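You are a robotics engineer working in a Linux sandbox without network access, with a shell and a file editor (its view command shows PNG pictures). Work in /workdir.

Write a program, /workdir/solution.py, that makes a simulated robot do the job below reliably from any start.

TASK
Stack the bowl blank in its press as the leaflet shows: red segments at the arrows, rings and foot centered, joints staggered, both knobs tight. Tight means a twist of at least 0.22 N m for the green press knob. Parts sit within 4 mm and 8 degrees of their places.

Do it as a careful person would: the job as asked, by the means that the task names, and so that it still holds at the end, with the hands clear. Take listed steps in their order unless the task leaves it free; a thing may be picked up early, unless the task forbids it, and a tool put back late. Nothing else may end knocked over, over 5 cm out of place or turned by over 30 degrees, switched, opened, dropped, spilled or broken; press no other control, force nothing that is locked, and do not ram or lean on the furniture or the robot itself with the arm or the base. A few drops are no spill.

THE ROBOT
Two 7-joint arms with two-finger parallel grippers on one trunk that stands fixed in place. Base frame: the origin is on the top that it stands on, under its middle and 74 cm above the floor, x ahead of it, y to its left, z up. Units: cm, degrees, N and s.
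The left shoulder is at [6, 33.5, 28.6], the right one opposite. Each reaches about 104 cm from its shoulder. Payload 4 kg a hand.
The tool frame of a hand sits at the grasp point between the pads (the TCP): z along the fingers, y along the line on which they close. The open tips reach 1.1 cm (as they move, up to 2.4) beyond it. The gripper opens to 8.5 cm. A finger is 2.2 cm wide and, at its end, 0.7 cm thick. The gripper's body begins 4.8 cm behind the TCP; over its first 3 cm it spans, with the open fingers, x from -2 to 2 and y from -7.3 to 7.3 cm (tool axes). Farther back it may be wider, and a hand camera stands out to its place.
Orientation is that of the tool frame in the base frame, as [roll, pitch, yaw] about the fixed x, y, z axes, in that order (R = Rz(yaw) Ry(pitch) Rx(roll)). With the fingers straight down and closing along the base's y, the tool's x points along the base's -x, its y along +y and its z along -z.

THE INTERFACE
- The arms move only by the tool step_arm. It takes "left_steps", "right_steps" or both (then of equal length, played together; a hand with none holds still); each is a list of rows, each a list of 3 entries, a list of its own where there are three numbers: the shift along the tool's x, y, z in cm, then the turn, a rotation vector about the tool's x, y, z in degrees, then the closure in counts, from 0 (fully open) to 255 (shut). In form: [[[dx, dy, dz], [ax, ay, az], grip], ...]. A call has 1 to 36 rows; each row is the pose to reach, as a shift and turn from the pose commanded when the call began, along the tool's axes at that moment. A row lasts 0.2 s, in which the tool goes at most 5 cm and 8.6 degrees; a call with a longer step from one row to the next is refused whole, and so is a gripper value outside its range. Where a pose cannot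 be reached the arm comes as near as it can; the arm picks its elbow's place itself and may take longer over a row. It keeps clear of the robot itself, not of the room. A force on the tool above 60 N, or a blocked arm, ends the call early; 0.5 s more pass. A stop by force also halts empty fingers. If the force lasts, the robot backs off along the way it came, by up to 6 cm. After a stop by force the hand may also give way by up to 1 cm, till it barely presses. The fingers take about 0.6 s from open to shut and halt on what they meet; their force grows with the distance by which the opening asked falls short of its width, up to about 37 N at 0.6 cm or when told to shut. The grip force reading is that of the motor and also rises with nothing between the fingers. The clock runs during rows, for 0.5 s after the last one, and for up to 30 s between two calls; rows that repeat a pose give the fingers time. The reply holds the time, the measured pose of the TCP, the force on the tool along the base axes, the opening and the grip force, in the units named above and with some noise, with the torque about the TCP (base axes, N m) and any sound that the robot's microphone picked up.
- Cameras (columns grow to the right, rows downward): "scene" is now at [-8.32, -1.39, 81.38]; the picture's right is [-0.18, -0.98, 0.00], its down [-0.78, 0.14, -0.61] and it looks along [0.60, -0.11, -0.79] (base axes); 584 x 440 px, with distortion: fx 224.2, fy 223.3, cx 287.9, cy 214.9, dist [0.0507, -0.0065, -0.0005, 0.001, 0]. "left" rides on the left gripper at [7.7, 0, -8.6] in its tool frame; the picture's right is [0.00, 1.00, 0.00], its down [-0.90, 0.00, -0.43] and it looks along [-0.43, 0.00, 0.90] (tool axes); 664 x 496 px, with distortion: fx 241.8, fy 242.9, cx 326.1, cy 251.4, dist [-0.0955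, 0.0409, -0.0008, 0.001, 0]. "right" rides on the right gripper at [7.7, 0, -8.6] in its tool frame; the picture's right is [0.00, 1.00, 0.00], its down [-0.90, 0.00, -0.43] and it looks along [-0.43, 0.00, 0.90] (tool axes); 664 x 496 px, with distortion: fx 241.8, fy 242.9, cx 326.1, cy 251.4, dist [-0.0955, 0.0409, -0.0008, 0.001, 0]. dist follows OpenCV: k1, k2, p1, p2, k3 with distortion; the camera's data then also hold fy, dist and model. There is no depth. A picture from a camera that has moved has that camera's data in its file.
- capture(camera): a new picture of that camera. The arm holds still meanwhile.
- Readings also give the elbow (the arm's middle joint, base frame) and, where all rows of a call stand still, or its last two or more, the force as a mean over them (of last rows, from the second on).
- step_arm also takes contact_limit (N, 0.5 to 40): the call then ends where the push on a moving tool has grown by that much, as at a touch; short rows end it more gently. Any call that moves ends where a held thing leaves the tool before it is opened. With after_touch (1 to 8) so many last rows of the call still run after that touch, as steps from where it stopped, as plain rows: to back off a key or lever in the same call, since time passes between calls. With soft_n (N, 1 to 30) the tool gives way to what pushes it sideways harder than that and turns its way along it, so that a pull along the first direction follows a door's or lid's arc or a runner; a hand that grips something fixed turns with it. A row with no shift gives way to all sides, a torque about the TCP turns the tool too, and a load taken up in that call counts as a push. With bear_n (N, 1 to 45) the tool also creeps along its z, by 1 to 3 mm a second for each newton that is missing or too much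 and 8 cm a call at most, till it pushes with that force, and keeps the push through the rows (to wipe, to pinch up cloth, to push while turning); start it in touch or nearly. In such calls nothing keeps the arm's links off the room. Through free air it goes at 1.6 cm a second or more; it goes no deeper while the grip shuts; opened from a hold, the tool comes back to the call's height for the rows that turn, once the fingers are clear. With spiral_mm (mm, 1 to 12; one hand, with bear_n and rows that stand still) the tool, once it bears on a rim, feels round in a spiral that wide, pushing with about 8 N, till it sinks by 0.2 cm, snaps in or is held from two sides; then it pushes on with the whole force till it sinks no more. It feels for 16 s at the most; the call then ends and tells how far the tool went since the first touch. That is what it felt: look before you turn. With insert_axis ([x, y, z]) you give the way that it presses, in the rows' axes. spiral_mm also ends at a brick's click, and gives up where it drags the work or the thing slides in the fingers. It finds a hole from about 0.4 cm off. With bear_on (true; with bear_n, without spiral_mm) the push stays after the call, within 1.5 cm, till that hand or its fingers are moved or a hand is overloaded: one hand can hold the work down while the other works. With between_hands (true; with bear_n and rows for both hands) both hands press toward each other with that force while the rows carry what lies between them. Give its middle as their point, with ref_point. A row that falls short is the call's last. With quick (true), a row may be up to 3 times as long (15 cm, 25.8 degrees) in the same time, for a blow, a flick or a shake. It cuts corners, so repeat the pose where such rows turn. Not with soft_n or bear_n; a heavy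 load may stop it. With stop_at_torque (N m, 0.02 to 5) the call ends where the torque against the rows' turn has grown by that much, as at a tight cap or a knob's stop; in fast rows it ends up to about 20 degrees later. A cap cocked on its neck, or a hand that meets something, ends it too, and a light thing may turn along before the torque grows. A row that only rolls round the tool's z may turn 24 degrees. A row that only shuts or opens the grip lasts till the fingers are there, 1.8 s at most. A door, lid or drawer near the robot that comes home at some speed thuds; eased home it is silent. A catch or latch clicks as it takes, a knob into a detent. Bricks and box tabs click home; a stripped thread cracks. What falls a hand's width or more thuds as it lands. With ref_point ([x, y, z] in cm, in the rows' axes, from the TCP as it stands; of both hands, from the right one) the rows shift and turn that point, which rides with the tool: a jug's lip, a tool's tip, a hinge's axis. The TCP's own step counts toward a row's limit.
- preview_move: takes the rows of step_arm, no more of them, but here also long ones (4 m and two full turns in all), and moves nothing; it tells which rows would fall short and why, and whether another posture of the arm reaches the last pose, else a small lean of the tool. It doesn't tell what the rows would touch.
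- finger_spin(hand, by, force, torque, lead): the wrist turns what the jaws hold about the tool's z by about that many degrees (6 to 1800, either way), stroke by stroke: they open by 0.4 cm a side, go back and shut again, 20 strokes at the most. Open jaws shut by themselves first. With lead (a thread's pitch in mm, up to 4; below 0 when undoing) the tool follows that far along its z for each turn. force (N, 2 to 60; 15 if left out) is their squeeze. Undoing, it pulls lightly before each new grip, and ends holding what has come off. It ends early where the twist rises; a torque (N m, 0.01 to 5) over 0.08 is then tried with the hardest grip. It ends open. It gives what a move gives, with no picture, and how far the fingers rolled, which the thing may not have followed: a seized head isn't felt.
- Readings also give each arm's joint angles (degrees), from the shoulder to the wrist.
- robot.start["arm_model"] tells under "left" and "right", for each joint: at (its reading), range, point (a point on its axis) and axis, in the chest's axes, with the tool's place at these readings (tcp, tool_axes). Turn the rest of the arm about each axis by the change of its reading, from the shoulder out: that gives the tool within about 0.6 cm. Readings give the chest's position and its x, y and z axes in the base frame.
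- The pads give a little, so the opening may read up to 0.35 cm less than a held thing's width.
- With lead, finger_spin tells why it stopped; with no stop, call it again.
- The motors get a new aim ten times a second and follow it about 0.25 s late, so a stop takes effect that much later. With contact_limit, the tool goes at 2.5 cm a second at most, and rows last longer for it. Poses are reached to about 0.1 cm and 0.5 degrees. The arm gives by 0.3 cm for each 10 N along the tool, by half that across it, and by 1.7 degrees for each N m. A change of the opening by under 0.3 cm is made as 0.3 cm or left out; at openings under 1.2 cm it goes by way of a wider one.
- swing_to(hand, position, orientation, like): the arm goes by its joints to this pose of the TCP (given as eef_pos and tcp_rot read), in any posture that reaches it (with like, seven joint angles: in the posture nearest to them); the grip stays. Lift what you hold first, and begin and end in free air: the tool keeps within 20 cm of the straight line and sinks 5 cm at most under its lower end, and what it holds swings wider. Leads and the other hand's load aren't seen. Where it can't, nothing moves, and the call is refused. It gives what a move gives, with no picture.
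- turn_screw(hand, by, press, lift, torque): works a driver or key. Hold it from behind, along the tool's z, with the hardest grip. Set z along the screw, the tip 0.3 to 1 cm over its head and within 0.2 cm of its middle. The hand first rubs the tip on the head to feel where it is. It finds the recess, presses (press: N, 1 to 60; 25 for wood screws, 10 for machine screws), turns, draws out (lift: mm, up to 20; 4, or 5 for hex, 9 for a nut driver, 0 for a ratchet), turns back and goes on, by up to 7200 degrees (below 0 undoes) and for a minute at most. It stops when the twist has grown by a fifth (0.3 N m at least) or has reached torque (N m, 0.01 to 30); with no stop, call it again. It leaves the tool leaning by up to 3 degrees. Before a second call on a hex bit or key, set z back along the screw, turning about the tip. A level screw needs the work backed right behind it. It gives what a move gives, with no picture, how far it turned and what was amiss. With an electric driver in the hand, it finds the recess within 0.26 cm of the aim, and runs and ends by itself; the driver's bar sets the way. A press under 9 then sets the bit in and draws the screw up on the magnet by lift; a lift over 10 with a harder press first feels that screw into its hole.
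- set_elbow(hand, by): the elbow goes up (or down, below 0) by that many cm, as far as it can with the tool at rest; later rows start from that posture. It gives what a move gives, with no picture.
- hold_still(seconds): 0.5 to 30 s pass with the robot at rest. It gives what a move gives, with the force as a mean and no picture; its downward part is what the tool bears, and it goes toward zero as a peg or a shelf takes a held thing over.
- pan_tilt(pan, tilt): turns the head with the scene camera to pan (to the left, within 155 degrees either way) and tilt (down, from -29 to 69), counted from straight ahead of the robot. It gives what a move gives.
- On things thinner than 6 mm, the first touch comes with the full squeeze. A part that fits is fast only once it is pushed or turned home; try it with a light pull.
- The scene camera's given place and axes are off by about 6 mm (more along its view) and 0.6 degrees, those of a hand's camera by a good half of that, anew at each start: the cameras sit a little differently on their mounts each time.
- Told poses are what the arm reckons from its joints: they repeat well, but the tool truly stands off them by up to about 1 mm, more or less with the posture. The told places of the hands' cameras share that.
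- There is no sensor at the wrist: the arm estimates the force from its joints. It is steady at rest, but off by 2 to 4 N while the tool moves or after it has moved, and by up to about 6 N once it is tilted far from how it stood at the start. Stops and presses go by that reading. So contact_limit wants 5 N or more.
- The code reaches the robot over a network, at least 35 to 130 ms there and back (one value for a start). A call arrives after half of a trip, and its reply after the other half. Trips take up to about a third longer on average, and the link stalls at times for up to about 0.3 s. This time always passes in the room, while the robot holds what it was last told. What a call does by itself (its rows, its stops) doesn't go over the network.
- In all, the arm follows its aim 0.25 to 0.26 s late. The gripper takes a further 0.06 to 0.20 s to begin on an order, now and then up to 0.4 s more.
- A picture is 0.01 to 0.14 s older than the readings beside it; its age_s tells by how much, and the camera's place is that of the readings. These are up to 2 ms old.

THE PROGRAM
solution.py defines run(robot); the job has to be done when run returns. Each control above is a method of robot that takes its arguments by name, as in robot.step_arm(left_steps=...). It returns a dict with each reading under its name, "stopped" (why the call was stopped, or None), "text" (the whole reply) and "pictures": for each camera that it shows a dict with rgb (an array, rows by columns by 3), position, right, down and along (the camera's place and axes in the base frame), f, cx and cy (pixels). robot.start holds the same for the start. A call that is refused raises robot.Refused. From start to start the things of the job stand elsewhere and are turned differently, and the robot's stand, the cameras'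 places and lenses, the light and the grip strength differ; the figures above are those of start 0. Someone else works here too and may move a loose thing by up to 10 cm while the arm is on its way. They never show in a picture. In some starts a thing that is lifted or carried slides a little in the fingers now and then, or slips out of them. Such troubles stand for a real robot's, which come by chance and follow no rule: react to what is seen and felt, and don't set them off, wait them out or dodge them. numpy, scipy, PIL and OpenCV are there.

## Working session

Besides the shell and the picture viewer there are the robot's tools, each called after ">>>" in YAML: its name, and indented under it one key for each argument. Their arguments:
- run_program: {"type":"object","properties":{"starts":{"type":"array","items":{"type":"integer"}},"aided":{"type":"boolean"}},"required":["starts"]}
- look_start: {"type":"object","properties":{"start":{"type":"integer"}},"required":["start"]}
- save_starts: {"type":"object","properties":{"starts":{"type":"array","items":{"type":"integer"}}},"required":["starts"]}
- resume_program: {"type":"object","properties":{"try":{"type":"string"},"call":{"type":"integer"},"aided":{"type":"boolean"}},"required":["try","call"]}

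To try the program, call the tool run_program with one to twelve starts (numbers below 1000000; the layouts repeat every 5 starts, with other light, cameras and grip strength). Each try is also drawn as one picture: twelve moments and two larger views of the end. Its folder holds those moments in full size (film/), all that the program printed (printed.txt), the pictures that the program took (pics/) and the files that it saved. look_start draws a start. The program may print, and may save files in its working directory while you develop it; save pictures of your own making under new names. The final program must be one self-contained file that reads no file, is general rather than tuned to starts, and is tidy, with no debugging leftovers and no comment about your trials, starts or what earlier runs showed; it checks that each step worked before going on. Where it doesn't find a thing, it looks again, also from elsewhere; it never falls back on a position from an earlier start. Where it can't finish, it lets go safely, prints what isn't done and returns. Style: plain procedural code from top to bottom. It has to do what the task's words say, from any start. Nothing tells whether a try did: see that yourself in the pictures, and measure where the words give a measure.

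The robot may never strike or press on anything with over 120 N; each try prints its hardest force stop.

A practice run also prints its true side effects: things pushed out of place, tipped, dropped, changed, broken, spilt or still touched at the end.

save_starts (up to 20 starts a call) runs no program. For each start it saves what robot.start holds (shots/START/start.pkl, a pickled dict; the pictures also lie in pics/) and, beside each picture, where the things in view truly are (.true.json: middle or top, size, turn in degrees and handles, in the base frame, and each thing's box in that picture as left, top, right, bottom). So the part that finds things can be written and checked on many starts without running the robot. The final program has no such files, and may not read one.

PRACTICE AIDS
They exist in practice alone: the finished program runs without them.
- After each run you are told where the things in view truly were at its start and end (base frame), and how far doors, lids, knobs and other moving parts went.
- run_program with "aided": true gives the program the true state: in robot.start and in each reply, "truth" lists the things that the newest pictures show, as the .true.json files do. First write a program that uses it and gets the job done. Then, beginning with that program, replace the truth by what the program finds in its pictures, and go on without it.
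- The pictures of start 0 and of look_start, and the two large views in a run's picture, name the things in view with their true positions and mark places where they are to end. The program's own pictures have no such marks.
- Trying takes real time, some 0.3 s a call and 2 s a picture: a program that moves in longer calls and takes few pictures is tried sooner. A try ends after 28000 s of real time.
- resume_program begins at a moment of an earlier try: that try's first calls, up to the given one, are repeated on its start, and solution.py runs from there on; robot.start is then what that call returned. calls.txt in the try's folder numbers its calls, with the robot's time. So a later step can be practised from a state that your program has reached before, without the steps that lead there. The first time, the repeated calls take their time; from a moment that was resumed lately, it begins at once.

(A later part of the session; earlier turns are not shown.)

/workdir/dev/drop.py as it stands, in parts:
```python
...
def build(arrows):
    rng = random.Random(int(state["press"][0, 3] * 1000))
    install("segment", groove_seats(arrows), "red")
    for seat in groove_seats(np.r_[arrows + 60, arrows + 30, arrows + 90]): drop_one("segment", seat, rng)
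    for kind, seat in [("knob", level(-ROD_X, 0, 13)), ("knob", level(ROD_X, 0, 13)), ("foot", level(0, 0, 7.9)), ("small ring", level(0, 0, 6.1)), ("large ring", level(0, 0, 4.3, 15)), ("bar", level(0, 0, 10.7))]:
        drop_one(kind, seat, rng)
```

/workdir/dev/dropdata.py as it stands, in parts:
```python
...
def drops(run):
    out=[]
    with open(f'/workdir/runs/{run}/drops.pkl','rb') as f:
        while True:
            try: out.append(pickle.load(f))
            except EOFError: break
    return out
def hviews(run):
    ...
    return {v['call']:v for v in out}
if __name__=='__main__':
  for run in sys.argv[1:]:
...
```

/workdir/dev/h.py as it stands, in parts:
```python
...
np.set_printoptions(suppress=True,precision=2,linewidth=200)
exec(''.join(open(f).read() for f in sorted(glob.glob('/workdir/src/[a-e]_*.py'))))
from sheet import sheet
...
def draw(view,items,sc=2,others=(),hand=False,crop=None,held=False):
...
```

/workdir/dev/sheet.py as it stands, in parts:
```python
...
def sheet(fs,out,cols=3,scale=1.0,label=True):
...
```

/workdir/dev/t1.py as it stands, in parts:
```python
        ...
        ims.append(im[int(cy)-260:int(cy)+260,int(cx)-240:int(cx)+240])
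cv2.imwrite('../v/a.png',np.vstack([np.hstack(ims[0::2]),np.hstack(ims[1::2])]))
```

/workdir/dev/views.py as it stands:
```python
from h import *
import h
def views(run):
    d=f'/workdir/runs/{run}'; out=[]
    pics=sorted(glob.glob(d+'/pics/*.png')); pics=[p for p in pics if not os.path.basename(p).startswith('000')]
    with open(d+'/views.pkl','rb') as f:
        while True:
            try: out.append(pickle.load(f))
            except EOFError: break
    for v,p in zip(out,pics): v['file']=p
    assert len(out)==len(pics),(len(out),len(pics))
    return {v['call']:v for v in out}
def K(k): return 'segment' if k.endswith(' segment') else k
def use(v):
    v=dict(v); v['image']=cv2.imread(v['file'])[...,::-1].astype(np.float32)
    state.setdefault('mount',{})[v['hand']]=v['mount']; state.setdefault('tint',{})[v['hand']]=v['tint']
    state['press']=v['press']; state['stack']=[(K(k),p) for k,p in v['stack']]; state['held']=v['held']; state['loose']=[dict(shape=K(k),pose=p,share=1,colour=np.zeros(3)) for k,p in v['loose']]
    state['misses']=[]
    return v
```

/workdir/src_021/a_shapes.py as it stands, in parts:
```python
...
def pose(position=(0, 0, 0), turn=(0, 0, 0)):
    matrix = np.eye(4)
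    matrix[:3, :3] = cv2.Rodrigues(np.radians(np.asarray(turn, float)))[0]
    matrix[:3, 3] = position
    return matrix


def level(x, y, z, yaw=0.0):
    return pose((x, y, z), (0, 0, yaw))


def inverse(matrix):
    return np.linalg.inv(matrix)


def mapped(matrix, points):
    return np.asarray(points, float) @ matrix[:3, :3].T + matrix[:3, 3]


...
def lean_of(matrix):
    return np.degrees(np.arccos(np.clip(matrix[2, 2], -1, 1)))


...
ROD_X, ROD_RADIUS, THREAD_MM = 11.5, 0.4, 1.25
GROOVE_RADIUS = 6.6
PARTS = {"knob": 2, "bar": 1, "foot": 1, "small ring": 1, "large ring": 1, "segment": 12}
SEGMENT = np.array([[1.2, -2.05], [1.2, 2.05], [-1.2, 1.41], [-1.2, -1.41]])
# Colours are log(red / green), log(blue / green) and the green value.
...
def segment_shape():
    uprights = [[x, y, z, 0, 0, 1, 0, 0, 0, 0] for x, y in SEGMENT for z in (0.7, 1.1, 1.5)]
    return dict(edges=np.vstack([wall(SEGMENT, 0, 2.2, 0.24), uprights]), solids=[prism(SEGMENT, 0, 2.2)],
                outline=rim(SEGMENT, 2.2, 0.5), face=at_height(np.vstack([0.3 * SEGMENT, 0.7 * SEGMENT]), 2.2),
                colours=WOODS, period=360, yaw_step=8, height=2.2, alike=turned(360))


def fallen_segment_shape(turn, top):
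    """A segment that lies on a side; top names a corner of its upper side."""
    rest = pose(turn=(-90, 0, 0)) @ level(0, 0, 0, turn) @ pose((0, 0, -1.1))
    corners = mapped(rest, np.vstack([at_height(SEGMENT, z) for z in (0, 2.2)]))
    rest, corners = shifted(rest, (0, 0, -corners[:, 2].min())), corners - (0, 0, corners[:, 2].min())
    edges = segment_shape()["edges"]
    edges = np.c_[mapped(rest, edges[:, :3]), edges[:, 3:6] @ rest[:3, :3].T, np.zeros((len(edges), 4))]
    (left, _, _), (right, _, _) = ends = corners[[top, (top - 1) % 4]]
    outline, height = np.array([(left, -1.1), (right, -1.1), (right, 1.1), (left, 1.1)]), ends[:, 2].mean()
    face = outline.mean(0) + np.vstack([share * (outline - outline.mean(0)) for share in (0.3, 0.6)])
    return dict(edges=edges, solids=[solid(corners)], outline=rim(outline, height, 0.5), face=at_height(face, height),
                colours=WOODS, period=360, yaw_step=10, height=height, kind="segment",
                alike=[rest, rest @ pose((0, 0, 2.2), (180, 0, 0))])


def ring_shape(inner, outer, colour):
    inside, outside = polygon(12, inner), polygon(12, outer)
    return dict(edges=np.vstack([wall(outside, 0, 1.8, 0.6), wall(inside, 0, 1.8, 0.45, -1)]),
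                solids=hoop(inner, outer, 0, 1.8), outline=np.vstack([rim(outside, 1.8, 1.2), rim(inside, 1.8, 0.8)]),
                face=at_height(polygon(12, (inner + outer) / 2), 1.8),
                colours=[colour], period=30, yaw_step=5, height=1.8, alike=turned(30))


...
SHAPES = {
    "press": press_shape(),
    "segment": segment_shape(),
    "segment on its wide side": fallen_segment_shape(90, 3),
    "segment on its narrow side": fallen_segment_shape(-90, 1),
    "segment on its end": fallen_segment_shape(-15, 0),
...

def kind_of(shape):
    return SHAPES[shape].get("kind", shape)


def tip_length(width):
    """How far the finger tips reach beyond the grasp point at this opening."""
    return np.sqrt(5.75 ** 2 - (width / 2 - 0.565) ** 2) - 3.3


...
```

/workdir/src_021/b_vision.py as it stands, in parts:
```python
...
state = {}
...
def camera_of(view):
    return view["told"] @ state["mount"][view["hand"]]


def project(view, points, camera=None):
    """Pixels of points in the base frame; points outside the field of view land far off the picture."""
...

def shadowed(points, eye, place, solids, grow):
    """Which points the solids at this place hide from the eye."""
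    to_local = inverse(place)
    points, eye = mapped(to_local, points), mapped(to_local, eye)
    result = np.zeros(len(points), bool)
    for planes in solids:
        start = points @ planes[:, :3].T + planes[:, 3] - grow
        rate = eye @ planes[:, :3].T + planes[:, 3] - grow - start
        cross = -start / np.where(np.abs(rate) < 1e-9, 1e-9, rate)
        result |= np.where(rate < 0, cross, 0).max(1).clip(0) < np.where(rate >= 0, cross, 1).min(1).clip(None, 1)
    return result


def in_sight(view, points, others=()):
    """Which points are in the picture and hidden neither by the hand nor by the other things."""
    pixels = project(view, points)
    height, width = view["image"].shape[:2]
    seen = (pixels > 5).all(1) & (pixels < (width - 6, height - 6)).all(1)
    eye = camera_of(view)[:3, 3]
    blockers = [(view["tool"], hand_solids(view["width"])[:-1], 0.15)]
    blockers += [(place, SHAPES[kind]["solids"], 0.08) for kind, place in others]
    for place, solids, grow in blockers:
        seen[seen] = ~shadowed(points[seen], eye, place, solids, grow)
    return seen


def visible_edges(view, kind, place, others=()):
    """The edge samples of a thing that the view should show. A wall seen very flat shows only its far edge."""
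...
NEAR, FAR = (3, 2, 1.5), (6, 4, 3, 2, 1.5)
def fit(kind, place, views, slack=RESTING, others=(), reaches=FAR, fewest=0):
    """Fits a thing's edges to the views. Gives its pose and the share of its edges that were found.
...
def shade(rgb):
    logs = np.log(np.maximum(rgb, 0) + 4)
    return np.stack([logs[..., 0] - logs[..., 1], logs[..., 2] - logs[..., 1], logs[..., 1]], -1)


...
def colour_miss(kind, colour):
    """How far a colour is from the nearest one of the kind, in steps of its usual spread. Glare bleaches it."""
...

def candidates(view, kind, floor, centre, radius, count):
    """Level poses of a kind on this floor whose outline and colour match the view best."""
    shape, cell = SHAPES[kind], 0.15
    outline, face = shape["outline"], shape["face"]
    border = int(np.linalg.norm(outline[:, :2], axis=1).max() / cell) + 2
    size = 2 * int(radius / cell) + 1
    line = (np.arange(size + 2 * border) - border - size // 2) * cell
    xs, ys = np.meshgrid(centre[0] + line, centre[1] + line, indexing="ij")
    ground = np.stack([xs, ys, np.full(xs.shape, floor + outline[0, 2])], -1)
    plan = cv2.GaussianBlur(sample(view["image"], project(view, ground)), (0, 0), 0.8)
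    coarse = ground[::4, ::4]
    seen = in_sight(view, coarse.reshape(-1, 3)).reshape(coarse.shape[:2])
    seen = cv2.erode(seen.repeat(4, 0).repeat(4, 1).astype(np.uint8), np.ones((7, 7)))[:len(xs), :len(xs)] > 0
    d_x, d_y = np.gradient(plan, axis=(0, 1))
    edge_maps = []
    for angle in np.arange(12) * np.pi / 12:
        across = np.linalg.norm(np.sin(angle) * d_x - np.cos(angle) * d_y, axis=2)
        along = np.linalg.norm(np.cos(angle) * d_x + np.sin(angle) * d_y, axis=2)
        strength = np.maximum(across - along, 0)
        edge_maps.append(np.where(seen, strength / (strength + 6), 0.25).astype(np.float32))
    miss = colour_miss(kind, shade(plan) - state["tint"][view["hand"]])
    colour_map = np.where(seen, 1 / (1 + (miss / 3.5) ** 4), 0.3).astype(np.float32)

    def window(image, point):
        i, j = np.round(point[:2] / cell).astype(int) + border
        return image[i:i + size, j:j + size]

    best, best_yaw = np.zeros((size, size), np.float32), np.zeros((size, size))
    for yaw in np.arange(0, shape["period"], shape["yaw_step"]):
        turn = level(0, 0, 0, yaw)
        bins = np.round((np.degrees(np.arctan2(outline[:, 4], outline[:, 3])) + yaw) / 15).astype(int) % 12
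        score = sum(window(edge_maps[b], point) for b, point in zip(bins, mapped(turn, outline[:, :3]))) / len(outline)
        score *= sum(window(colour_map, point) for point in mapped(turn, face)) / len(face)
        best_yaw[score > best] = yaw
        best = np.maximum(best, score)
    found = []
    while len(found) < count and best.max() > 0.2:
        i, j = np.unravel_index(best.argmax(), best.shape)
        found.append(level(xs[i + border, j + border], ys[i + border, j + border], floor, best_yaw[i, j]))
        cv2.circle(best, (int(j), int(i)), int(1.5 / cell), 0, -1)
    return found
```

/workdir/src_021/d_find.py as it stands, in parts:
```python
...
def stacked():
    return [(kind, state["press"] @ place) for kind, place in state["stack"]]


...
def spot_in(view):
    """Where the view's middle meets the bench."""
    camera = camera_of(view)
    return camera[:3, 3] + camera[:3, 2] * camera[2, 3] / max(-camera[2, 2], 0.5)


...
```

View /workdir/v/a.png

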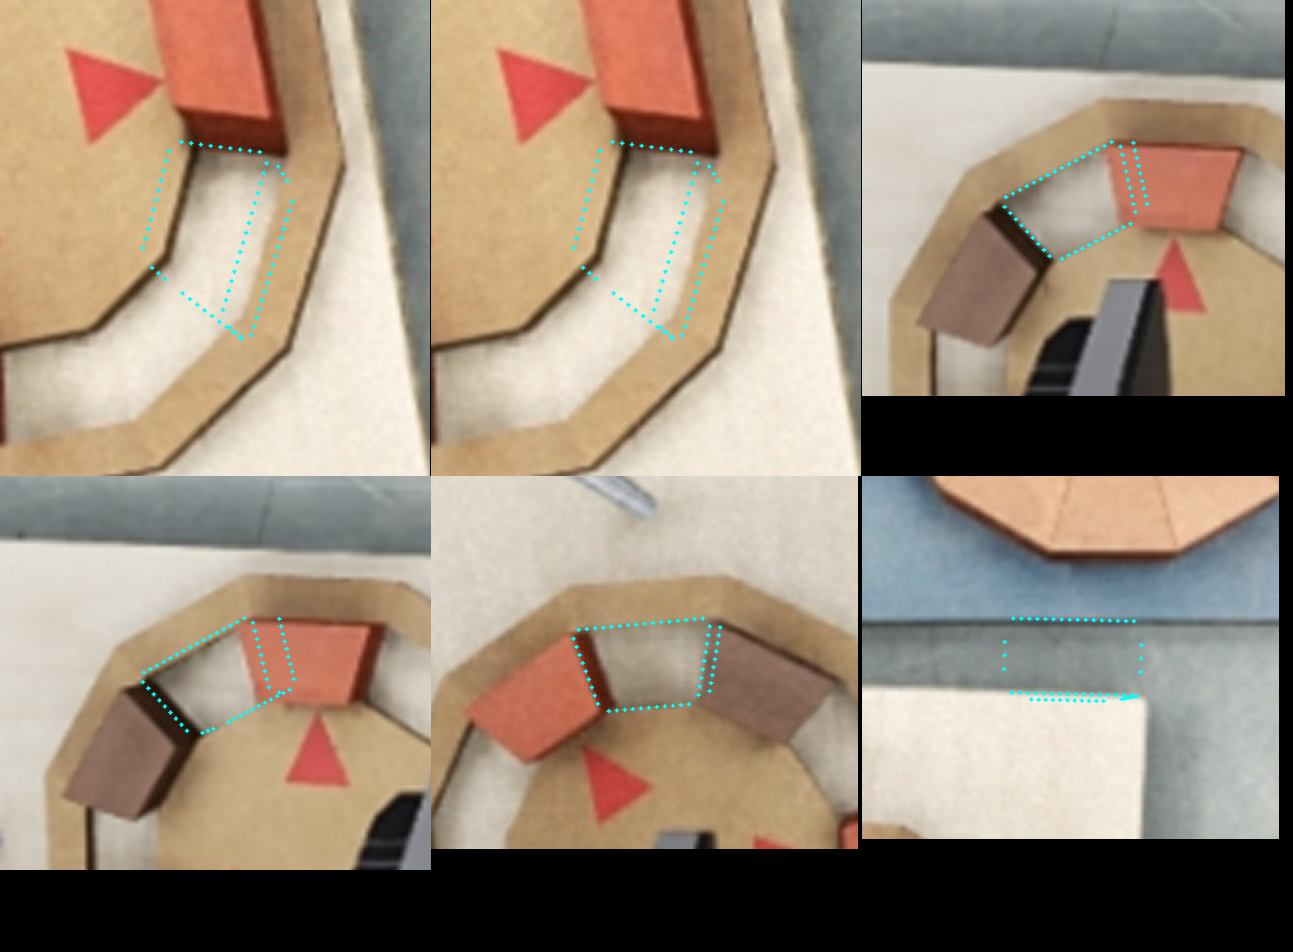

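```bash
cd /workdir/dev && cat > tumble.py <<'E'
from dropdata import *

def oriented_edges(image):
    d_x, d_y = np.gradient(image, axis=(0, 1))
    maps = []
    for angle in np.arange(12) * np.pi / 12:
        across = np.linalg.norm(np.sin(angle) * d_x - np.cos(angle) * d_y, axis=2)
        along = np.linalg.norm(np.cos(angle) * d_x + np.sin(angle) * d_y, axis=2)
        strength = np.maximum(across - along, 0)
        maps.append(strength / (strength + 6))
    return np.array(maps, np.float32)

def evidence(view, kind, others):
    known = np.zeros(view["image"].shape[:2], np.uint8)
    for other, place in others:
        edges = visible_edges(view, other, place, [o for o in others if o[1] is not place])
        ends = [project(view, mapped(place, edges[:, :3] + side * edges[:, 3:6])) for side in (-0.4, 0.4)]
        cv2.polylines(known, np.stack(ends, 1).round().astype(np.int32), False, 1, 3)
    maps = oriented_edges(cv2.GaussianBlur(view["image"], (0, 0), 0.7))
    maps = np.where(known > 0, np.minimum(maps, 0.3), maps)
    wide = np.array([cv2.GaussianBlur(cv2.dilate(m, np.ones((3, 3))), (0, 0), 1.5) for m in np.maximum(maps, 0.7*np.maximum(np.roll(maps,1,0),np.roll(maps,-1,0)))])
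    miss = colour_miss(kind, shade(cv2.blur(view["image"], (3, 3))) - state["tint"][view["hand"]])
    return dict(view=view, edges=(wide, maps), colour=1 / (1 + (miss / 3.5) ** 4))

def core(kind):
    return np.vstack([SHAPES[kind]["face"] * (1, 1, share) for share in (0.3, 0.6, 0.9)])

@functools.lru_cache(maxsize=None)
def facing_table(kind):
    edges = SHAPES[kind]["edges"]
    edges = edges[np.linspace(0, len(edges) - 1, 50).astype(int)]
    sides = Rotation.random(300, 0).apply((0, 0, 1))
    return edges, sides, np.array([~shadowed(edges[:, :3], 100 * side, np.eye(4), SHAPES[kind]["solids"], -0.02) for side in sides])

def likeness(kind, poses, clues, fine):
    edges, sides, shown = facing_table(kind)
    def spread(points):
        return points @ poses[:, :3, :3].transpose(0, 2, 1) + poses[:, None, :3, 3]
    points, ahead, inner = spread(edges[:, :3]), spread(edges[:, :3] + 0.05 * edges[:, 3:6]), spread(core(kind)[::2])
    total = 0
    for clue in clues:
        view = clue["view"]
        limit = np.array(view["image"].shape[1::-1]) - 1
        pixels = project(view, points)
        along = project(view, ahead) - pixels
        bins = np.round(np.arctan2(along[..., 0], along[..., 1]) * 12 / np.pi).astype(int) % 12
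        x, y = np.clip(pixels.round(), 0, limit).astype(int).T
        u, v = np.clip(project(view, inner).round(), 0, limit).astype(int).T
        sight = np.einsum("ni,nij->nj", camera_of(view)[:3, 3] - poses[:, :3, 3], poses[:, :3, :3])
        seen = shown[(sight @ sides.T).argmax(1)].T
        total += (clue["edges"][fine][bins.T, y, x] * seen).sum(0) / seen.sum(0) * clue["colour"][v, u].mean(0)
    return total / len(clues)

def tumbled(kind, guess, clues, rng=np.random.default_rng(0)):
    points = SHAPES[kind]["edges"][:, :3]
    middle = pose((points.max(0) + points.min(0)) / 2)
    arms = np.array([np.linalg.norm(np.delete(points - middle[:3, 3], axis, 1), axis=1).max() for axis in range(3)])
    def shaken(poses, copies, step):
        changes = np.tile(np.eye(4), (len(poses) * copies, 1, 1))
        changes[:, :3, 3] = rng.normal(0, step, (len(changes), 3))
        changes[:, :3, :3] = Rotation.from_rotvec(rng.normal(0, step, (len(changes), 3)) / arms).as_matrix()
        changes[::copies] = np.eye(4)
        return poses.repeat(copies, 0) @ changes
    rests = np.array([guess @ middle @ pose(turn=turn) for turn in Rotation.create_group("O").as_rotvec(degrees=True)])
    poses = shaken(rests, 160, 0.9)
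    poses = poses[np.argsort(-likeness(kind, poses @ inverse(middle), clues, 0))]
    for count, step in ((48, 0.5), (32, 0.35), (24, 0.25), (16, 0.18), (10, 0.12), (6, 0.08)):
        poses = shaken(poses[:count], 40, step)
        scores = likeness(kind, poses @ inverse(middle), clues, int(step < 0.2)).reshape(count, -1)
        best = scores.argmax(1) + 40 * np.arange(count)
        order = np.argsort(-scores.max(1))
        poses, top = poses[best[order]], scores.max(1)[order]
    return poses @ inverse(middle), top

NAMES={'segment':'segment','knob':'knob','foot':'foot','small ring':'small','large ring':'large','bar':'bar'}
def cases():
    for run in RUNS:
        V=hviews(run); known=[]
        for k,d in enumerate(drops(run)):
            ts=[t for c,tr in d['seen'].items() if tr for t in tr if c>d['first']]
            old=[t for c,tr in d['seen'].items() if tr for t in tr if c<=d['first']]
            known+=old; new=[]
            for t in ts:
                if not any(t['name']==o['name'] and np.linalg.norm(np.subtract(t['centre'],o['centre']))<0.5 for o in known+new): new.append(t)
            known+=ts
            for t in new:
                if NAMES[d['kind']] in t['name'] and t['centre'][2]>0: yield run,k,d['kind'],t,[V[c] for c in V if d['first']<c<=d['last']]
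RUNS=['022_start0','022_start1','022_start2']
def centre(kind,p):
    points = SHAPES[kind]["edges"][:, :3]
    return mapped(p,(points.max(0) + points.min(0)) / 2)
if __name__=='__main__':
  ims=[]
  for run,k,kind,t,vs in cases():
    vs=[use(v) for v in vs]; c=np.array(t['centre']); t0=time.time()
    others=[("press", state["press"])] + stacked()
    vs=[v for v in vs if in_sight(v,c+np.array([(x,y,0.8) for x in(-1,1) for y in (-1,1)]),others).mean()>0.7]
    if not vs: print(run[-1],k,kind,'no view'); continue
    props=[g for v in vs for g in candidates(v,kind,1.5,spot_in(v),40,2+2*PARTS[kind])]
    ds=[np.linalg.norm((centre(kind,g)-c)[:2]) for g in props]
    if not ds: print(run[-1],k,kind,'no proposal'); continue
    g=props[int(np.argmin(ds))]
    clues=[evidence(v,kind,others) for v in vs]; t1=time.time()
    P,top=tumbled(kind,g,clues); t2=time.time()
    fits=[fit(kind,p,vs,np.array([.5,.5,.5,10,10,10]),others,NEAR) for p in P[:4]]
    p,s=max(fits,key=lambda f:f[1])
    ch=[fit(kind,p,[v],np.array([.1,.1,.1,1,1,1]),others,NEAR)[1] for v in vs]
    print(run[-1],k,t['name'][:9],'tilt',t['tilt'],'views',len(vs),'prop %.1f n%d'%(min(ds),(np.array(ds)<1.5).sum()),'top %.2f'%top[0],'err %.2f lean %.0f share %.2f'%(np.linalg.norm(centre(kind,p)-c),lean_of(p),s),np.array(ch),'%.1f %.1f %.1f'%(t1-t0,t2-t1,time.time()-t2))
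    im=draw(vs[0],[(kind,p)],3,others,crop=12); ims.append(cv2.resize(im,None,fx=180/max(im.shape),fy=180/max(im.shape)))
  sheet(ims,'../v/a.png',8)
E
python3 tumble.py
```

```text
0 0 dark segm tilt 90 views 6 prop 0.2 n1 top 0.44 err 0.46 lean 111 share 0.81 [0.88 0.86 0.93 0.85 0.83 0.64] 5.0 0.4 0.3
0 1 pale segm tilt 0 views 6 prop 0.0 n6 top 0.82 err 0.16 lean 2 share 0.93 [0.93 1.   1.   0.92 0.76 0.99] 4.8 0.3 0.2
0 3 pale segm tilt 0 views 5 prop 0.4 n5 top 0.71 err 0.04 lean 178 share 0.94 [0.96 1.   0.98 0.91 0.98] 3.9 0.3 0.2
0 4 dark segm tilt 129 views 6 prop 0.2 n3 top 0.42 err 0.04 lean 130 share 0.94 [0.96 0.98 0.92 0.87 0.92 0.94] 4.7 0.3 0.3
0 5 dark segm tilt 90 views 6 prop 0.2 n6 top 0.63 err 0.11 lean 90 share 0.93 [0.87 0.96 1.   1.   0.9  0.97] 4.5 0.4 0.3
0 6 pale segm tilt 0 views 6 prop 0.0 n6 top 0.85 err 0.16 lean 0 share 0.98 [0.93 0.91 1.   1.   1.   1.  ] 4.8 0.3 0.2
0 7 pale segm tilt 0 views 6 prop 0.0 n6 top 0.85 err 0.21 lean 2 share 0.95 [0.91 1.   0.96 0.96 1.   1.  ] 4.1 0.3 0.2
0 10 green pre tilt 54 views 6 prop 0.3 n8 top 0.44 err 0.10 lean 53 share 0.98 [0.97 0.95 1.   0.97 1.   0.99] 3.2 0.3 0.3
0 11 bowl foot tilt 0 views 6 prop 0.1 n7 top 0.58 err 0.15 lean 0 share 0.93 [0.94 0.96 0.92 0.91 0.96 0.95] 3.3 0.3 0.3
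0 12 small glu tilt 0 views 6 prop 0.1 n7 top 0.88 err 0.11 lean 0 share 0.91 [0.85 0.93 0.98 0.94 0.94 0.87] 3.6 0.4 0.3
0 13 large glu tilt 0 views 5 prop 0.2 n7 top 0.78 err 0.08 lean 0 share 0.94 [0.92 0.93 0.97 0.94 0.93] 3.2 0.4 0.3
0 14 press bar tilt 0 views 6 prop 0.4 n5 top 0.69 err 0.11 lean 180 share 0.96 [0.95 0.99 0.85 1.   0.97 0.99] 8.7 0.3 0.3
1 0 dark segm tilt 90 views 6 prop 0.4 n4 top 0.56 err 0.12 lean 90 share 0.95 [0.91 0.94 1.   0.89 0.98 0.96] 4.2 0.3 0.2
1 1 pale segm tilt 0 views 6 prop 0.0 n6 top 0.59 err 0.07 lean 1 share 0.95 [0.98 0.91 1.   0.97 1.   1.  ] 4.1 0.3 0.2
1 2 pale segm tilt 15 views 6 prop 0.1 n6 top 0.66 err 0.09 lean 13 share 0.87 [0.68 0.88 0.89 0.93 1.   0.87] 4.1 0.3 0.2
1 3 dark segm tilt 15 views 6 prop 0.4 n4 top 0.46 err 0.08 lean 166 share 0.87 [0.75 0.96 0.95 0.91 0.92 0.94] 4.1 0.3 0.2
1 3 pale segm tilt 0 views 5 prop 0.0 n5 top 0.66 err 0.11 lean 2 share 0.99 [0.79 0.97 0.95 0.76 0.91] 3.5 0.3 0.2
1 4 dark segm tilt 166 views 6 prop 0.2 n6 top 0.52 err 0.42 lean 97 share 0.64 [0.68 0.69 0.64 0.82 0.55 0.54] 4.2 0.3 0.2
1 5 pale segm tilt 0 views 6 prop 0.1 n6 top 0.83 err 0.13 lean 178 share 0.92 [0.8  1.   0.88 1.   0.86 0.99] 4.2 0.3 0.2
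1 6 pale segm tilt 11 views 6 prop 0.1 n6 top 0.66 err 0.07 lean 9 share 0.94 [0.94 0.98 0.96 0.94 0.97 0.92] 4.3 0.3 0.2
1 7 dark segm tilt 0 views 6 prop 0.2 n5 top 0.58 err 0.13 lean 179 share 0.91 [0.94 0.91 0.93 0.98 0.93 0.98] 4.3 0.3 0.2
1 7 pale segm tilt 0 views 6 prop 0.4 n6 top 0.64 err 0.07 lean 3 share 0.90 [0.85 0.96 0.95 1.   0.98 0.75] 3.8 0.3 0.2
1 7 dark segm tilt 90 views 5 prop 0.3 n4 top 0.52 err 0.08 lean 92 share 0.94 [1.   1.   1.   0.81 0.93] 3.1 0.2 0.2
1 10 bowl foot tilt 147 views 6 prop 0.1 n5 top 0.53 err 0.06 lean 147 share 0.93 [0.93 0.94 0.92 0.94 0.93 0.94] 2.9 0.3 0.2
1 11 small glu tilt 163 views 6 prop 0.4 n8 top 0.54 err 0.10 lean 17 share 0.96 [0.96 0.98 0.96 0.97 0.99 0.95] 3.3 0.3 0.3
1 12 large glu tilt 6 views 5 prop 0.1 n6 top 0.76 err 0.12 lean 174 share 0.94 [0.92 0.95 0.94 0.96 0.98] 2.8 0.3 0.3
1 13 press bar tilt 76 views 6 prop 0.8 n1 top 0.50 err 1.19 lean 96 share 0.59 [0.42 0.42 0.97 0.84 0.47 0.81] 8.6 0.4 0.3
2 0 dark segm tilt 90 views 6 prop 0.2 n6 top 0.63 err 0.20 lean 90 share 0.99 [1.   1.   1.   0.98 1.   1.  ] 4.8 0.4 0.2
2 1 pale segm tilt 161 views 6 prop 0.1 n5 top 0.59 err 0.15 lean 163 share 0.94 [0.92 0.88 1.   0.97 0.93 0.99] 5.2 0.4 0.3
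2 2 pale segm tilt 0 views 6 prop 0.1 n6 top 0.66 err 0.17 lean 174 share 0.93 [1.   0.88 0.92 1.   0.92 0.7 ] 4.9 0.5 0.4
2 3 pale segm tilt 90 views 6 prop 0.2 n6 top 0.77 err 0.15 lean 89 share 0.89 [0.95 0.86 0.86 0.95 0.83 0.91] 5.3 0.4 0.3
2 4 dark segm tilt 21 views 6 prop 0.1 n6 top 0.64 err 0.09 lean 20 share 0.95 [0.97 0.94 0.92 0.98 0.92 0.95] 5.4 0.4 0.3
2 4 dark segm tilt 90 views 6 prop 0.1 n5 top 0.54 err 0.83 lean 84 share 0.67 [0.84 0.64 0.57 0.78 0.61 0.65] 5.3 0.4 0.2
2 5 pale segm tilt 0 views 6 prop 0.0 n5 top 0.82 err 0.18 lean 2 share 0.93 [0.91 1.   0.9  0.98 0.86 0.97] 5.0 0.3 0.2
2 6 dark segm tilt 180 views 4 prop 3.5 n0 top 0.58 err 4.23 lean 44 share 0.77 [0.78 0.69 0.87 0.73] 3.4 0.2 0.2
2 7 pale segm tilt 23 views 6 prop 0.1 n5 top 0.76 err 0.21 lean 157 share 0.98 [1.   0.9  0.95 1.   0.99 1.  ] 5.1 0.4 0.3
2 7 dark segm tilt 89 views 6 prop 0.4 n6 top 0.58 err 0.08 lean 89 share 0.89 [0.87 0.93 0.83 0.96 0.91 0.84] 5.3 0.4 0.2
2 8 pale segm tilt 180 views 6 prop 0.2 n7 top 0.79 err 0.11 lean 179 share 1.00 [1.   1.   0.96 1.   1.   1.  ] 5.0 0.4 0.2
2 11 bowl foot tilt 13 views 5 prop 0.3 n6 top 0.69 err 1.54 lean 168 share 0.99 [1.   1.   0.96 0.97 1.  ] 3.2 0.3 0.2
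2 12 small glu tilt 10 views 6 prop 0.1 n7 top 0.76 err 0.11 lean 170 share 0.93 [0.91 0.95 0.94 0.92 0.95 0.98] 4.5 0.4 0.3
2 13 large glu tilt 11 views 4 prop 0.3 n6 top 0.67 err 0.14 lean 11 share 0.96 [0.97 0.97 0.92 0.97] 2.6 0.2 0.2
```

```bash
cd /workdir && python3 - <<'E'
import re
def sub(path, old, new, count=1):
    s=open(path).read()
    assert s.count(old)>=1, (path, old[:60])
    assert count!=1 or s.count(old)==1, (path, 'many', old[:60])
    open(path,'w').write(s.replace(old,new))
def cut(path, start, end, new=''):
    s=open(path).read(); i=s.index(start); j=s.index(end,i)
    open(path,'w').write(s[:i]+new+s[j:])
A='src/a_shapes.py'; B='src/b_vision.py'
cut(A,'def fallen_segment_shape','def ring_shape')
cut(A,'    "segment on its wide side"','    "large ring"')
cut(A,'def kind_of','def tip_length','''def core(kind):
    """Points inside a thing."""
    return np.vstack([SHAPES[kind]["face"] * (1, 1, share) for share in (0.3, 0.6, 0.9)])


def middle(kind, place):
    return mapped(place, (0, 0, SHAPES[kind]["height"] / 2))


def heights(kind, place):
    return mapped(place, SHAPES[kind]["edges"][:, :3])[:, 2]


def radius_of(kind):
    return np.linalg.norm(SHAPES[kind]["edges"][:, :2], axis=1).max()


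''')
sub(A,'''GROOVE_RADIUS = 6.6
''','''GROOVE_RADIUS = 6.6
REVERSIBLE = ("segment", "large ring", "small ring", "bar")
''')
sub(A,'for z in (0.7, 1.1, 1.5)]','for z in np.linspace(0.4, 1.8, 5)]')
cut(B,'def shadowed','def in_sight','''def entry(points, ends, place, solids, grow):
    """At which share of the way from each point to its end one meets the solids at this place; infinite if never."""
    to_local = inverse(place)
    points, ends = mapped(to_local, points), mapped(to_local, ends)
    result = np.full(len(points), np.inf)
    for planes in solids:
        start = points @ planes[:, :3].T + planes[:, 3] - grow
        rate = ends @ planes[:, :3].T + planes[:, 3] - grow - start
        cross = -start / np.where(np.abs(rate) < 1e-9, 1e-9, rate)
        inward, outward = np.where(rate < -1e-9, cross, 0).max(1).clip(0), np.where(rate >= -1e-9, cross, 1).min(1).clip(None, 1)
        result = np.where(inward < outward, np.minimum(result, inward), result)
    return result


def shadowed(points, eye, place, solids, grow):
    """Which points the solids at this place hide from the eye."""
    return np.isfinite(entry(points, eye, place, solids, grow))


''')
s=open(B).read(); i=s.index('def candidates')
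s=s[:i]+'''def colour_map(view, kind, image):
    """How well each pixel has a colour of the kind, from 0 to 1."""
    return 1 / (1 + (colour_miss(kind, shade(image) - state["tint"][view["hand"]]) / 3.5) ** 4)


def edge_maps(image):
    """For each of twelve directions, how clearly each pixel lies on an edge that runs that way, from 0 to 1."""
    d_row, d_column = np.gradient(image, axis=(0, 1))
    maps = []
    for angle in np.arange(12) * np.pi / 12:
        across = np.linalg.norm(np.sin(angle) * d_row - np.cos(angle) * d_column, axis=2)
        along = np.linalg.norm(np.cos(angle) * d_row + np.sin(angle) * d_column, axis=2)
        strength = np.maximum(across - along, 0)
        maps.append(strength / (strength + 6))
    return np.array(maps, np.float32)


'''+s[i:]
open(B,'w').write(s)
cut(B,'    d_x, d_y = np.gradient(plan','\n    def window','''    edges = np.where(seen, edge_maps(plan), 0.25).astype(np.float32)
    colours = np.where(seen, colour_map(view, kind, plan), 0.3).astype(np.float32)
''')
sub(B,'window(edge_maps[b], point)','window(edges[b], point)')
sub(B,'window(colour_map, point)','window(colours, point)')
open(B,'a').write('''

def clues_in(view, kind, others):
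    """What speaks for a part of the kind in a view: its colour, and edges that the other things don't account for."""
    known = np.zeros(view["image"].shape[:2], np.uint8)
    for index, (other, place) in enumerate(others):
        edges = visible_edges(view, other, place, others[:index] + others[index + 1:])
        ends = [project(view, mapped(place, edges[:, :3] + side * edges[:, 3:6])) for side in (-0.4, 0.4)]
        cv2.polylines(known, np.stack(ends, 1).round().astype(np.int32), False, 1, 3)
    image = cv2.GaussianBlur(view["image"], (0, 0), 0.7)
    sharp = np.minimum(edge_maps(image), np.where(known, 0.3, 1).astype(np.float32))
    broad = np.maximum(sharp, 0.7 * np.maximum(np.roll(sharp, 1, 0), np.roll(sharp, -1, 0)))
    broad = np.array([cv2.GaussianBlur(cv2.dilate(layer, np.ones((3, 3))), (0, 0), 1.5) for layer in broad])
    return dict(view=view, sharp=sharp, broad=broad, colours=colour_map(view, kind, image))


@functools.lru_cache(maxsize=None)
def aspects(kind):
    """Some edge samples of a kind, directions from all round, and which of the samples show from each direction."""
    edges = SHAPES[kind]["edges"][np.linspace(0, len(SHAPES[kind]["edges"]) - 1, 50).astype(int)]
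    sides = Rotation.random(300, 0).apply((0, 0, 1))
    return edges, sides, np.array([~shadowed(edges[:, :3], 100 * side, np.eye(4), SHAPES[kind]["solids"], -0.02) for side in sides])


def likeness(kind, places, clues, grain):
    """Scores many poses of a part at once, by the sharp or the broad edges of the clues."""
    edges, sides, showing = aspects(kind)
    points, ahead, inner = (local @ places[:, :3, :3].transpose(0, 2, 1) + places[:, None, :3, 3]
                            for local in (edges[:, :3], edges[:, :3] + 0.05 * edges[:, 3:6], core(kind)[::2]))
    total = 0
    for clue in clues:
        view = clue["view"]
        pixels, limit = project(view, points), np.array(view["image"].shape[1::-1]) - 1
        bins = np.round(np.arctan2(*(project(view, ahead) - pixels).T) * 12 / np.pi).astype(int) % 12
        (x, y), (u, v) = (np.clip(p.round(), 0, limit).astype(int).T for p in (pixels, project(view, inner)))
        sight = np.einsum("ni,nij->nj", camera_of(view)[:3, 3] - places[:, :3, 3], places[:, :3, :3])
        shown = showing[(sight @ sides.T).argmax(1)].T
        total += np.average(clue[grain][bins, y, x], 0, shown) * clue["colours"][v, u].mean(0)
    return total / len(clues)


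def climb(kind, guess, clues):
    """Poses near the guess, with any side up, that match the clues best, found by random steps that grow finer."""
    centre, chance = pose(middle(kind, np.eye(4))), np.random.default_rng(0)
    points = SHAPES[kind]["edges"][:, :3] - centre[:3, 3]
    arms = np.array([np.linalg.norm(np.delete(points, axis, 1), axis=1).max() for axis in range(3)])
    places = np.array([guess @ centre @ pose(turn=turn) @ inverse(centre)
                       for turn in Rotation.create_group("O").as_rotvec(degrees=True)]).repeat(4, 0)
    for count, step in ((96, 0.9), (64, 0.5), (48, 0.35), (32, 0.25), (24, 0.18), (16, 0.12), (12, 0.08)):
        changes = np.tile(np.eye(4), (count, 40, 1, 1))
        changes[:, 1:, :3, 3] = chance.normal(0, step, (count, 39, 3))
        changes[:, 1:, :3, :3] = Rotation.from_rotvec(chance.normal(0, step, (count * 39, 3)) / arms).as_matrix().reshape(count, 39, 3, 3)
        trials = places[:count, None] @ centre @ changes @ inverse(centre)
        scores = likeness(kind, trials.reshape(-1, 4, 4), clues, "broad" if step > 0.2 else "sharp").reshape(count, 40)
        places = trials[np.arange(count), scores.argmax(1)][np.argsort(-scores.max(1))]
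    return places, scores.max()
''')
E
cd dev && cat > tumble.py <<'E'
from dropdata import *
NAMES={'segment':'segment','knob':'knob','foot':'foot','small ring':'small','large ring':'large','bar':'bar'}
def cases(RUNS=['022_start0','022_start1','022_start2']):
    for run in RUNS:
        V=hviews(run); known=[]
        for k,d in enumerate(drops(run)):
            ts=[t for c,tr in d['seen'].items() if tr for t in tr if c>d['first']]
            old=[t for c,tr in d['seen'].items() if tr for t in tr if c<=d['first']]
            known+=old; new=[]
            for t in ts:
                if not any(t['name']==o['name'] and np.linalg.norm(np.subtract(t['centre'],o['centre']))<0.5 for o in known+new): new.append(t)
            known+=ts
            yield run,k,d['kind'],[t for t in new if NAMES[d['kind']] in t['name'] and t['centre'][2]>0],ts,[V[c] for c in V if d['first']<c<=d['last']]
if __name__=='__main__':
  for run,k,kind,new,ts,vs0 in cases():
   for t in new:
    vs=[use(v) for v in vs0]; c=np.array(t['centre']); t0=time.time()
    others=[("press", state["press"])] + stacked()
    vs=[v for v in vs if in_sight(v,c+np.array([(x,y,0.8) for x in(-1,1) for y in (-1,1)]),others).mean()>0.7]
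    g=level(*(c[:2]+np.random.default_rng(k).normal(0,0.4,2)),1.5,t['yaw']+3 if kind=='bar' else 17*k)
    clues=[clues_in(v,kind,others) for v in vs]; t1=time.time()
    P,top=climb(kind,g,clues); P2,top2=climb(kind,P[0],clues); t2=time.time()
    fewest=max(sum(len(visible_edges(v,kind,p,others)) for v in vs) for p in P2[:8])
    fits=[fit(kind,p,vs,np.array([.3,.3,.3,5,5,5]),others,NEAR,0.85*fewest) for p in P2[:8]]
    p,s=max(fits,key=lambda f:f[1])
    err=np.linalg.norm(middle(kind,p)-c); dl=min(abs(lean_of(p)-t['tilt']),abs(180-lean_of(p)-t['tilt']) if kind in REVERSIBLE else 999)
    if err>0.22 or dl>4 or s<0.86: print(run[-1],k,t['name'][:9],'tilt',t['tilt'],'views',len(vs),'top %.2f %.2f'%(top,top2),'err %.2f lean %.0f share %.2f'%(err,lean_of(p),s),'%.1f %.1f %.1f'%(t1-t0,t2-t1,time.time()-t2))
E
python3 tumble.py
```

```text
0 0 dark segm tilt 90 views 6 top 0.44 0.45 err 0.46 lean 111 share 0.81 1.9 0.8 0.4
0 5 dark segm tilt 90 views 6 top 0.65 0.68 err 0.09 lean 90 share 0.69 1.7 0.8 0.4
0 7 pale segm tilt 0 views 6 top 0.81 0.83 err 0.25 lean 175 share 0.93 2.3 1.1 0.6
1 3 dark segm tilt 15 views 6 top 0.47 0.47 err 0.44 lean 174 share 0.74 1.7 0.8 0.4
2 3 pale segm tilt 90 views 6 top 0.79 0.80 err 0.33 lean 79 share 0.75 1.7 0.8 0.5
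2 4 dark segm tilt 90 views 6 top 0.53 0.55 err 0.80 lean 84 share 0.69 1.6 0.8 0.4
2 6 dark segm tilt 180 views 4 top 0.52 0.56 err 4.12 lean 152 share 0.81 1.0 0.5 0.3
2 7 dark segm tilt 89 views 6 top 0.60 0.75 err 4.03 lean 23 share 0.95 1.5 0.8 0.4
2 11 bowl foot tilt 13 views 5 top 0.70 0.70 err 1.53 lean 168 share 0.99 1.3 0.7 0.4
```

```bash
cd /workdir/dev && cat > tumble2.py <<'E'
from tumble import *
def turnings(kind,place):
    centre=pose(middle(kind,np.eye(4)))
    return np.array([place @ centre @ pose(turn=turn) @ inverse(centre) for turn in Rotation.create_group("O").as_rotvec(degrees=True)])
ims=[]
for run,k,kind,new,ts,vs0 in cases():
   for t in new:
    vs=[use(v) for v in vs0]; c=np.array(t['centre']); t0=time.time()
    others=[("press", state["press"])] + stacked()
    vs=[v for v in vs if in_sight(v,c+np.array([(x,y,0.8) for x in(-1,1) for y in (-1,1)]),others).mean()>0.7]
    g=level(*(c[:2]+np.random.default_rng(k).normal(0,0.4,2)),1.5,t['yaw']+3 if kind=='bar' else 17*k)
    clues=[clues_in(v,kind,others) for v in vs]; t1=time.time()
    P,top=climb(kind,g,clues); t2=time.time()
    SL=np.array([.4,.4,.4,8,8,8])
    def worth(f): return sum(len(visible_edges(v,kind,f[0],others)) for v in vs)**0.5*(f[1]-0.5)
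    p,s=max([fit(kind,p,vs,SL,others,NEAR) for p in P[:8]],key=worth)
    s0=s
    T=turnings(kind,p); T=T[np.argsort(-likeness(kind,T,clues,'broad'))[:8]]
    p,s=max([fit(kind,p,vs,SL,others,(4,)+NEAR) for p in T],key=worth)
    err=np.linalg.norm(middle(kind,p)-c); dl=min(abs(lean_of(p)-t['tilt']),abs(180-lean_of(p)-t['tilt']) if kind in REVERSIBLE else 999)
    if err>0.22 or dl>4 or s<0.86:
        print(run[-1],k,t['name'][:9],'tilt',t['tilt'],'views',len(vs),'top %.2f'%(top),'err %.2f lean %.0f share %.2f %.2f'%(err,lean_of(p),s0,s),'%.1f %.1f %.1f'%(t1-t0,t2-t1,time.time()-t2))
        for v in vs[::2][:3]:
            im=draw(v,[(kind,p)],5,others,crop=15); ims.append(cv2.resize(im,None,fx=220/max(im.shape),fy=220/max(im.shape)))
sheet(ims,'../v/a.png',6)
E
python3 tumble2.py
```

```text
0 0 dark segm tilt 90 views 6 top 0.44 err 0.43 lean 111 share 0.81 0.80 1.9 0.4 1.0
0 3 pale segm tilt 0 views 5 top 0.70 err 0.17 lean 12 share 0.88 0.87 1.4 0.3 0.8
1 13 press bar tilt 76 views 6 top 0.49 err 1.99 lean 85 share 0.54 0.56 1.5 0.4 1.1
2 3 pale segm tilt 90 views 6 top 0.79 err 0.33 lean 102 share 0.74 0.74 1.7 0.4 1.0
2 6 dark segm tilt 180 views 4 top 0.52 err 4.20 lean 28 share 0.76 0.81 1.2 0.3 0.9
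2 11 bowl foot tilt 13 views 5 top 0.70 err 1.59 lean 167 share 0.99 0.99 1.6 0.4 1.0
```

View /workdir/v/a.png

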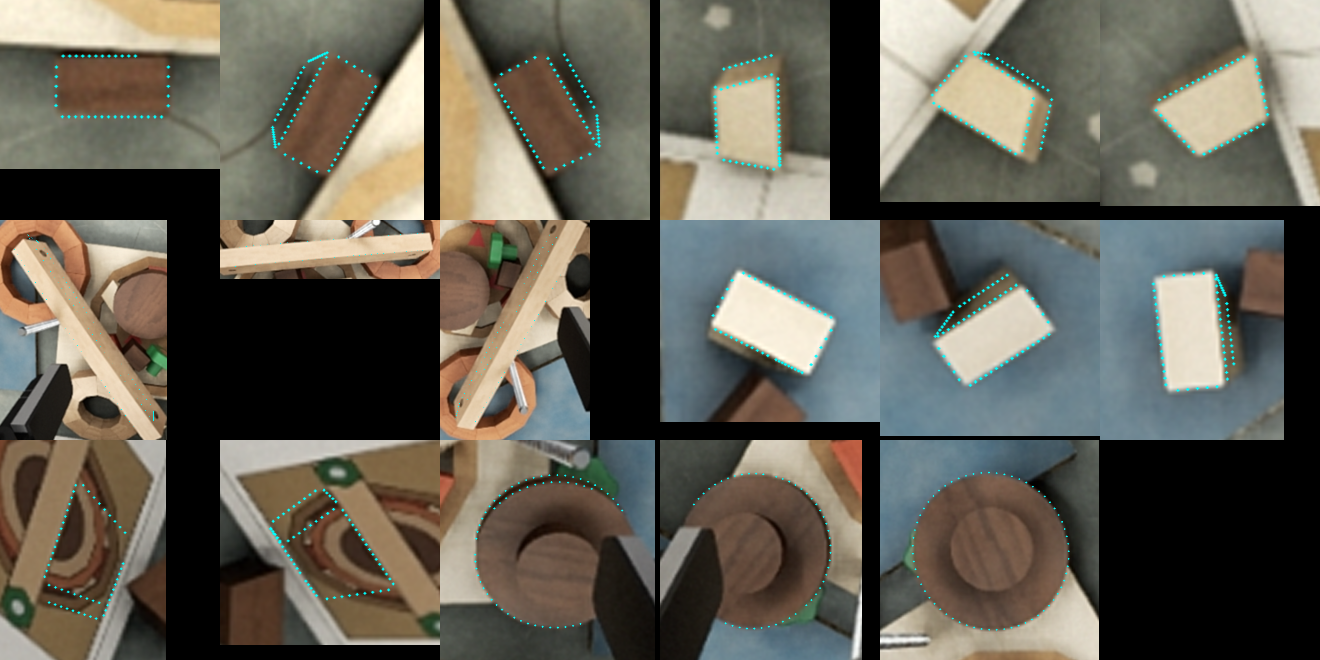

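```bash
cd /workdir && cat > dev/ed.py <<'E'
def sub(path, old, new, count=1):
    s=open(path).read()
    assert s.count(old)>=1, (path, old[:60])
    assert count!=1 or s.count(old)==1, (path, 'many', old[:60])
    open(path,'w').write(s.replace(old,new))
def cut(path, start, end, new=''):
    s=open(path).read(); i=s.index(start); j=s.index(end,i) if end else len(s)
    open(path,'w').write(s[:i]+new+s[j:])
A,B,C,D,T=['/workdir/src/'+f for f in ('a_shapes.py','b_vision.py','c_motion.py','d_find.py','e_task.py')]
E
PYTHONPATH=dev python3 - <<'E'
from ed import *
cut(B,'def climb',None,'''def tumbles(kind, place):
    """The poses that a part may have after a fall, with each of its sides up, round the same middle."""
    turns = Rotation.create_group("O").as_rotvec(degrees=True) if kind in ("segment", "knob") else [(0, 0, 0)]
    centre = pose(middle(kind, np.eye(4)))
    return np.array([place @ centre @ pose(turn=turn) @ inverse(centre) for turn in [*turns] + [(90, 0, 0)] * (kind == "bar")])


def climb(kind, guess, clues):
    """The poses near the guess that match the clues best, found by random steps that grow finer."""
    centre, chance = pose(middle(kind, np.eye(4))), np.random.default_rng(0)
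    points = SHAPES[kind]["edges"][:, :3] - centre[:3, 3]
    arms = np.array([np.linalg.norm(np.delete(points, axis, 1), axis=1).max() for axis in range(3)])
    places = np.resize(tumbles(kind, guess), (96, 4, 4))
    for count, step in ((96, 0.9), (64, 0.5), (48, 0.35), (32, 0.25), (24, 0.18), (16, 0.12), (12, 0.08)):
        changes = np.tile(np.eye(4), (count * 40, 1, 1))
        changes[:, :3, 3] = chance.normal(0, step, (count * 40, 3))
        changes[:, :3, :3] = Rotation.from_rotvec(chance.normal(0, step, (count * 40, 3)) / arms).as_matrix()
        changes[::40] = np.eye(4)
        trials = places[:count].repeat(40, 0) @ centre @ changes @ inverse(centre)
        scores = likeness(kind, trials, clues, "broad" if step > 0.2 else "sharp").reshape(count, 40)
        places = trials[40 * np.arange(count) + scores.argmax(1)][np.argsort(-scores.max(1))]
    return places[scores.max(1)[np.argsort(-scores.max(1))] > 0.33]


def fit_any_pose(kind, guess, clues, others):
    """Fits a part that may lie on any side or lean. Gives its pose and the share of its edges that were found."""
    def best(places):
        fits = [fit(kind, place, views, np.array([0.4, 0.4, 0.4, 8, 8, 8]), others, (4,) + NEAR) for place in places]
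        return max(fits, key=lambda f: f[1], default=(guess, 0))

    views = [clue["view"] for clue in clues]
    place, share = best(climb(kind, guess, clues)[:6])
    if share > 0.6:
        alike = tumbles(kind, place)
        place, share = best(alike[np.argsort(-likeness(kind, alike, clues, "broad"))[:8]])
        top = pose((*middle(kind, place)[:2], heights(kind, place).max()))
        place, share = best([top @ pose(turn=(x, y, 0)) @ inverse(top) @ place for x in (-15, 0, 15) for y in (-15, 0, 15)])
    return place, share
''')
E
cd dev && cat > tumble2.py <<'E'
from tumble import *
for run,k,kind,new,ts,vs0 in cases():
   for t in new:
    vs=[use(v) for v in vs0]; c=np.array(t['centre']); t0=time.time()
    others=[("press", state["press"])] + stacked()
    vs=[v for v in vs if in_sight(v,c+np.array([(x,y,0.8) for x in(-1,1) for y in (-1,1)]),others).mean()>0.7]
    g=level(*(c[:2]+np.random.default_rng(k).normal(0,0.4,2)),1.5,t['yaw']+3 if kind=='bar' else 17*k)
    clues=[clues_in(v,kind,others) for v in vs]; t1=time.time()
    p,s=fit_any_pose(kind,g,clues,others)
    err=np.linalg.norm(middle(kind,p)-c); dl=min(abs(lean_of(p)-t['tilt']),abs(180-lean_of(p)-t['tilt']) if kind in REVERSIBLE else 999)
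    if err>0.22 or dl>4 or s<0.87:
        print(run[-1],k,t['name'][:9],'tilt',t['tilt'],'views',len(vs),'err %.2f lean %.0f share %.2f'%(err,lean_of(p),s),'%.1f %.1f'%(t1-t0,time.time()-t1))
E
python3 tumble2.py
```

```text
0 0 dark segm tilt 90 views 6 err 0.27 lean 88 share 0.80 1.8 1.8
1 2 pale segm tilt 15 views 6 err 0.10 lean 166 share 0.87 1.5 1.8
1 10 bowl foot tilt 147 views 6 err 1.62 lean 33 share 0.66 1.5 1.5
2 2 pale segm tilt 0 views 6 err 0.16 lean 174 share 0.92 1.7 1.8
2 4 dark segm tilt 90 views 6 err 0.64 lean 83 share 0.81 1.7 1.9
2 6 dark segm tilt 180 views 4 err 4.23 lean 150 share 0.80 1.1 1.2
```

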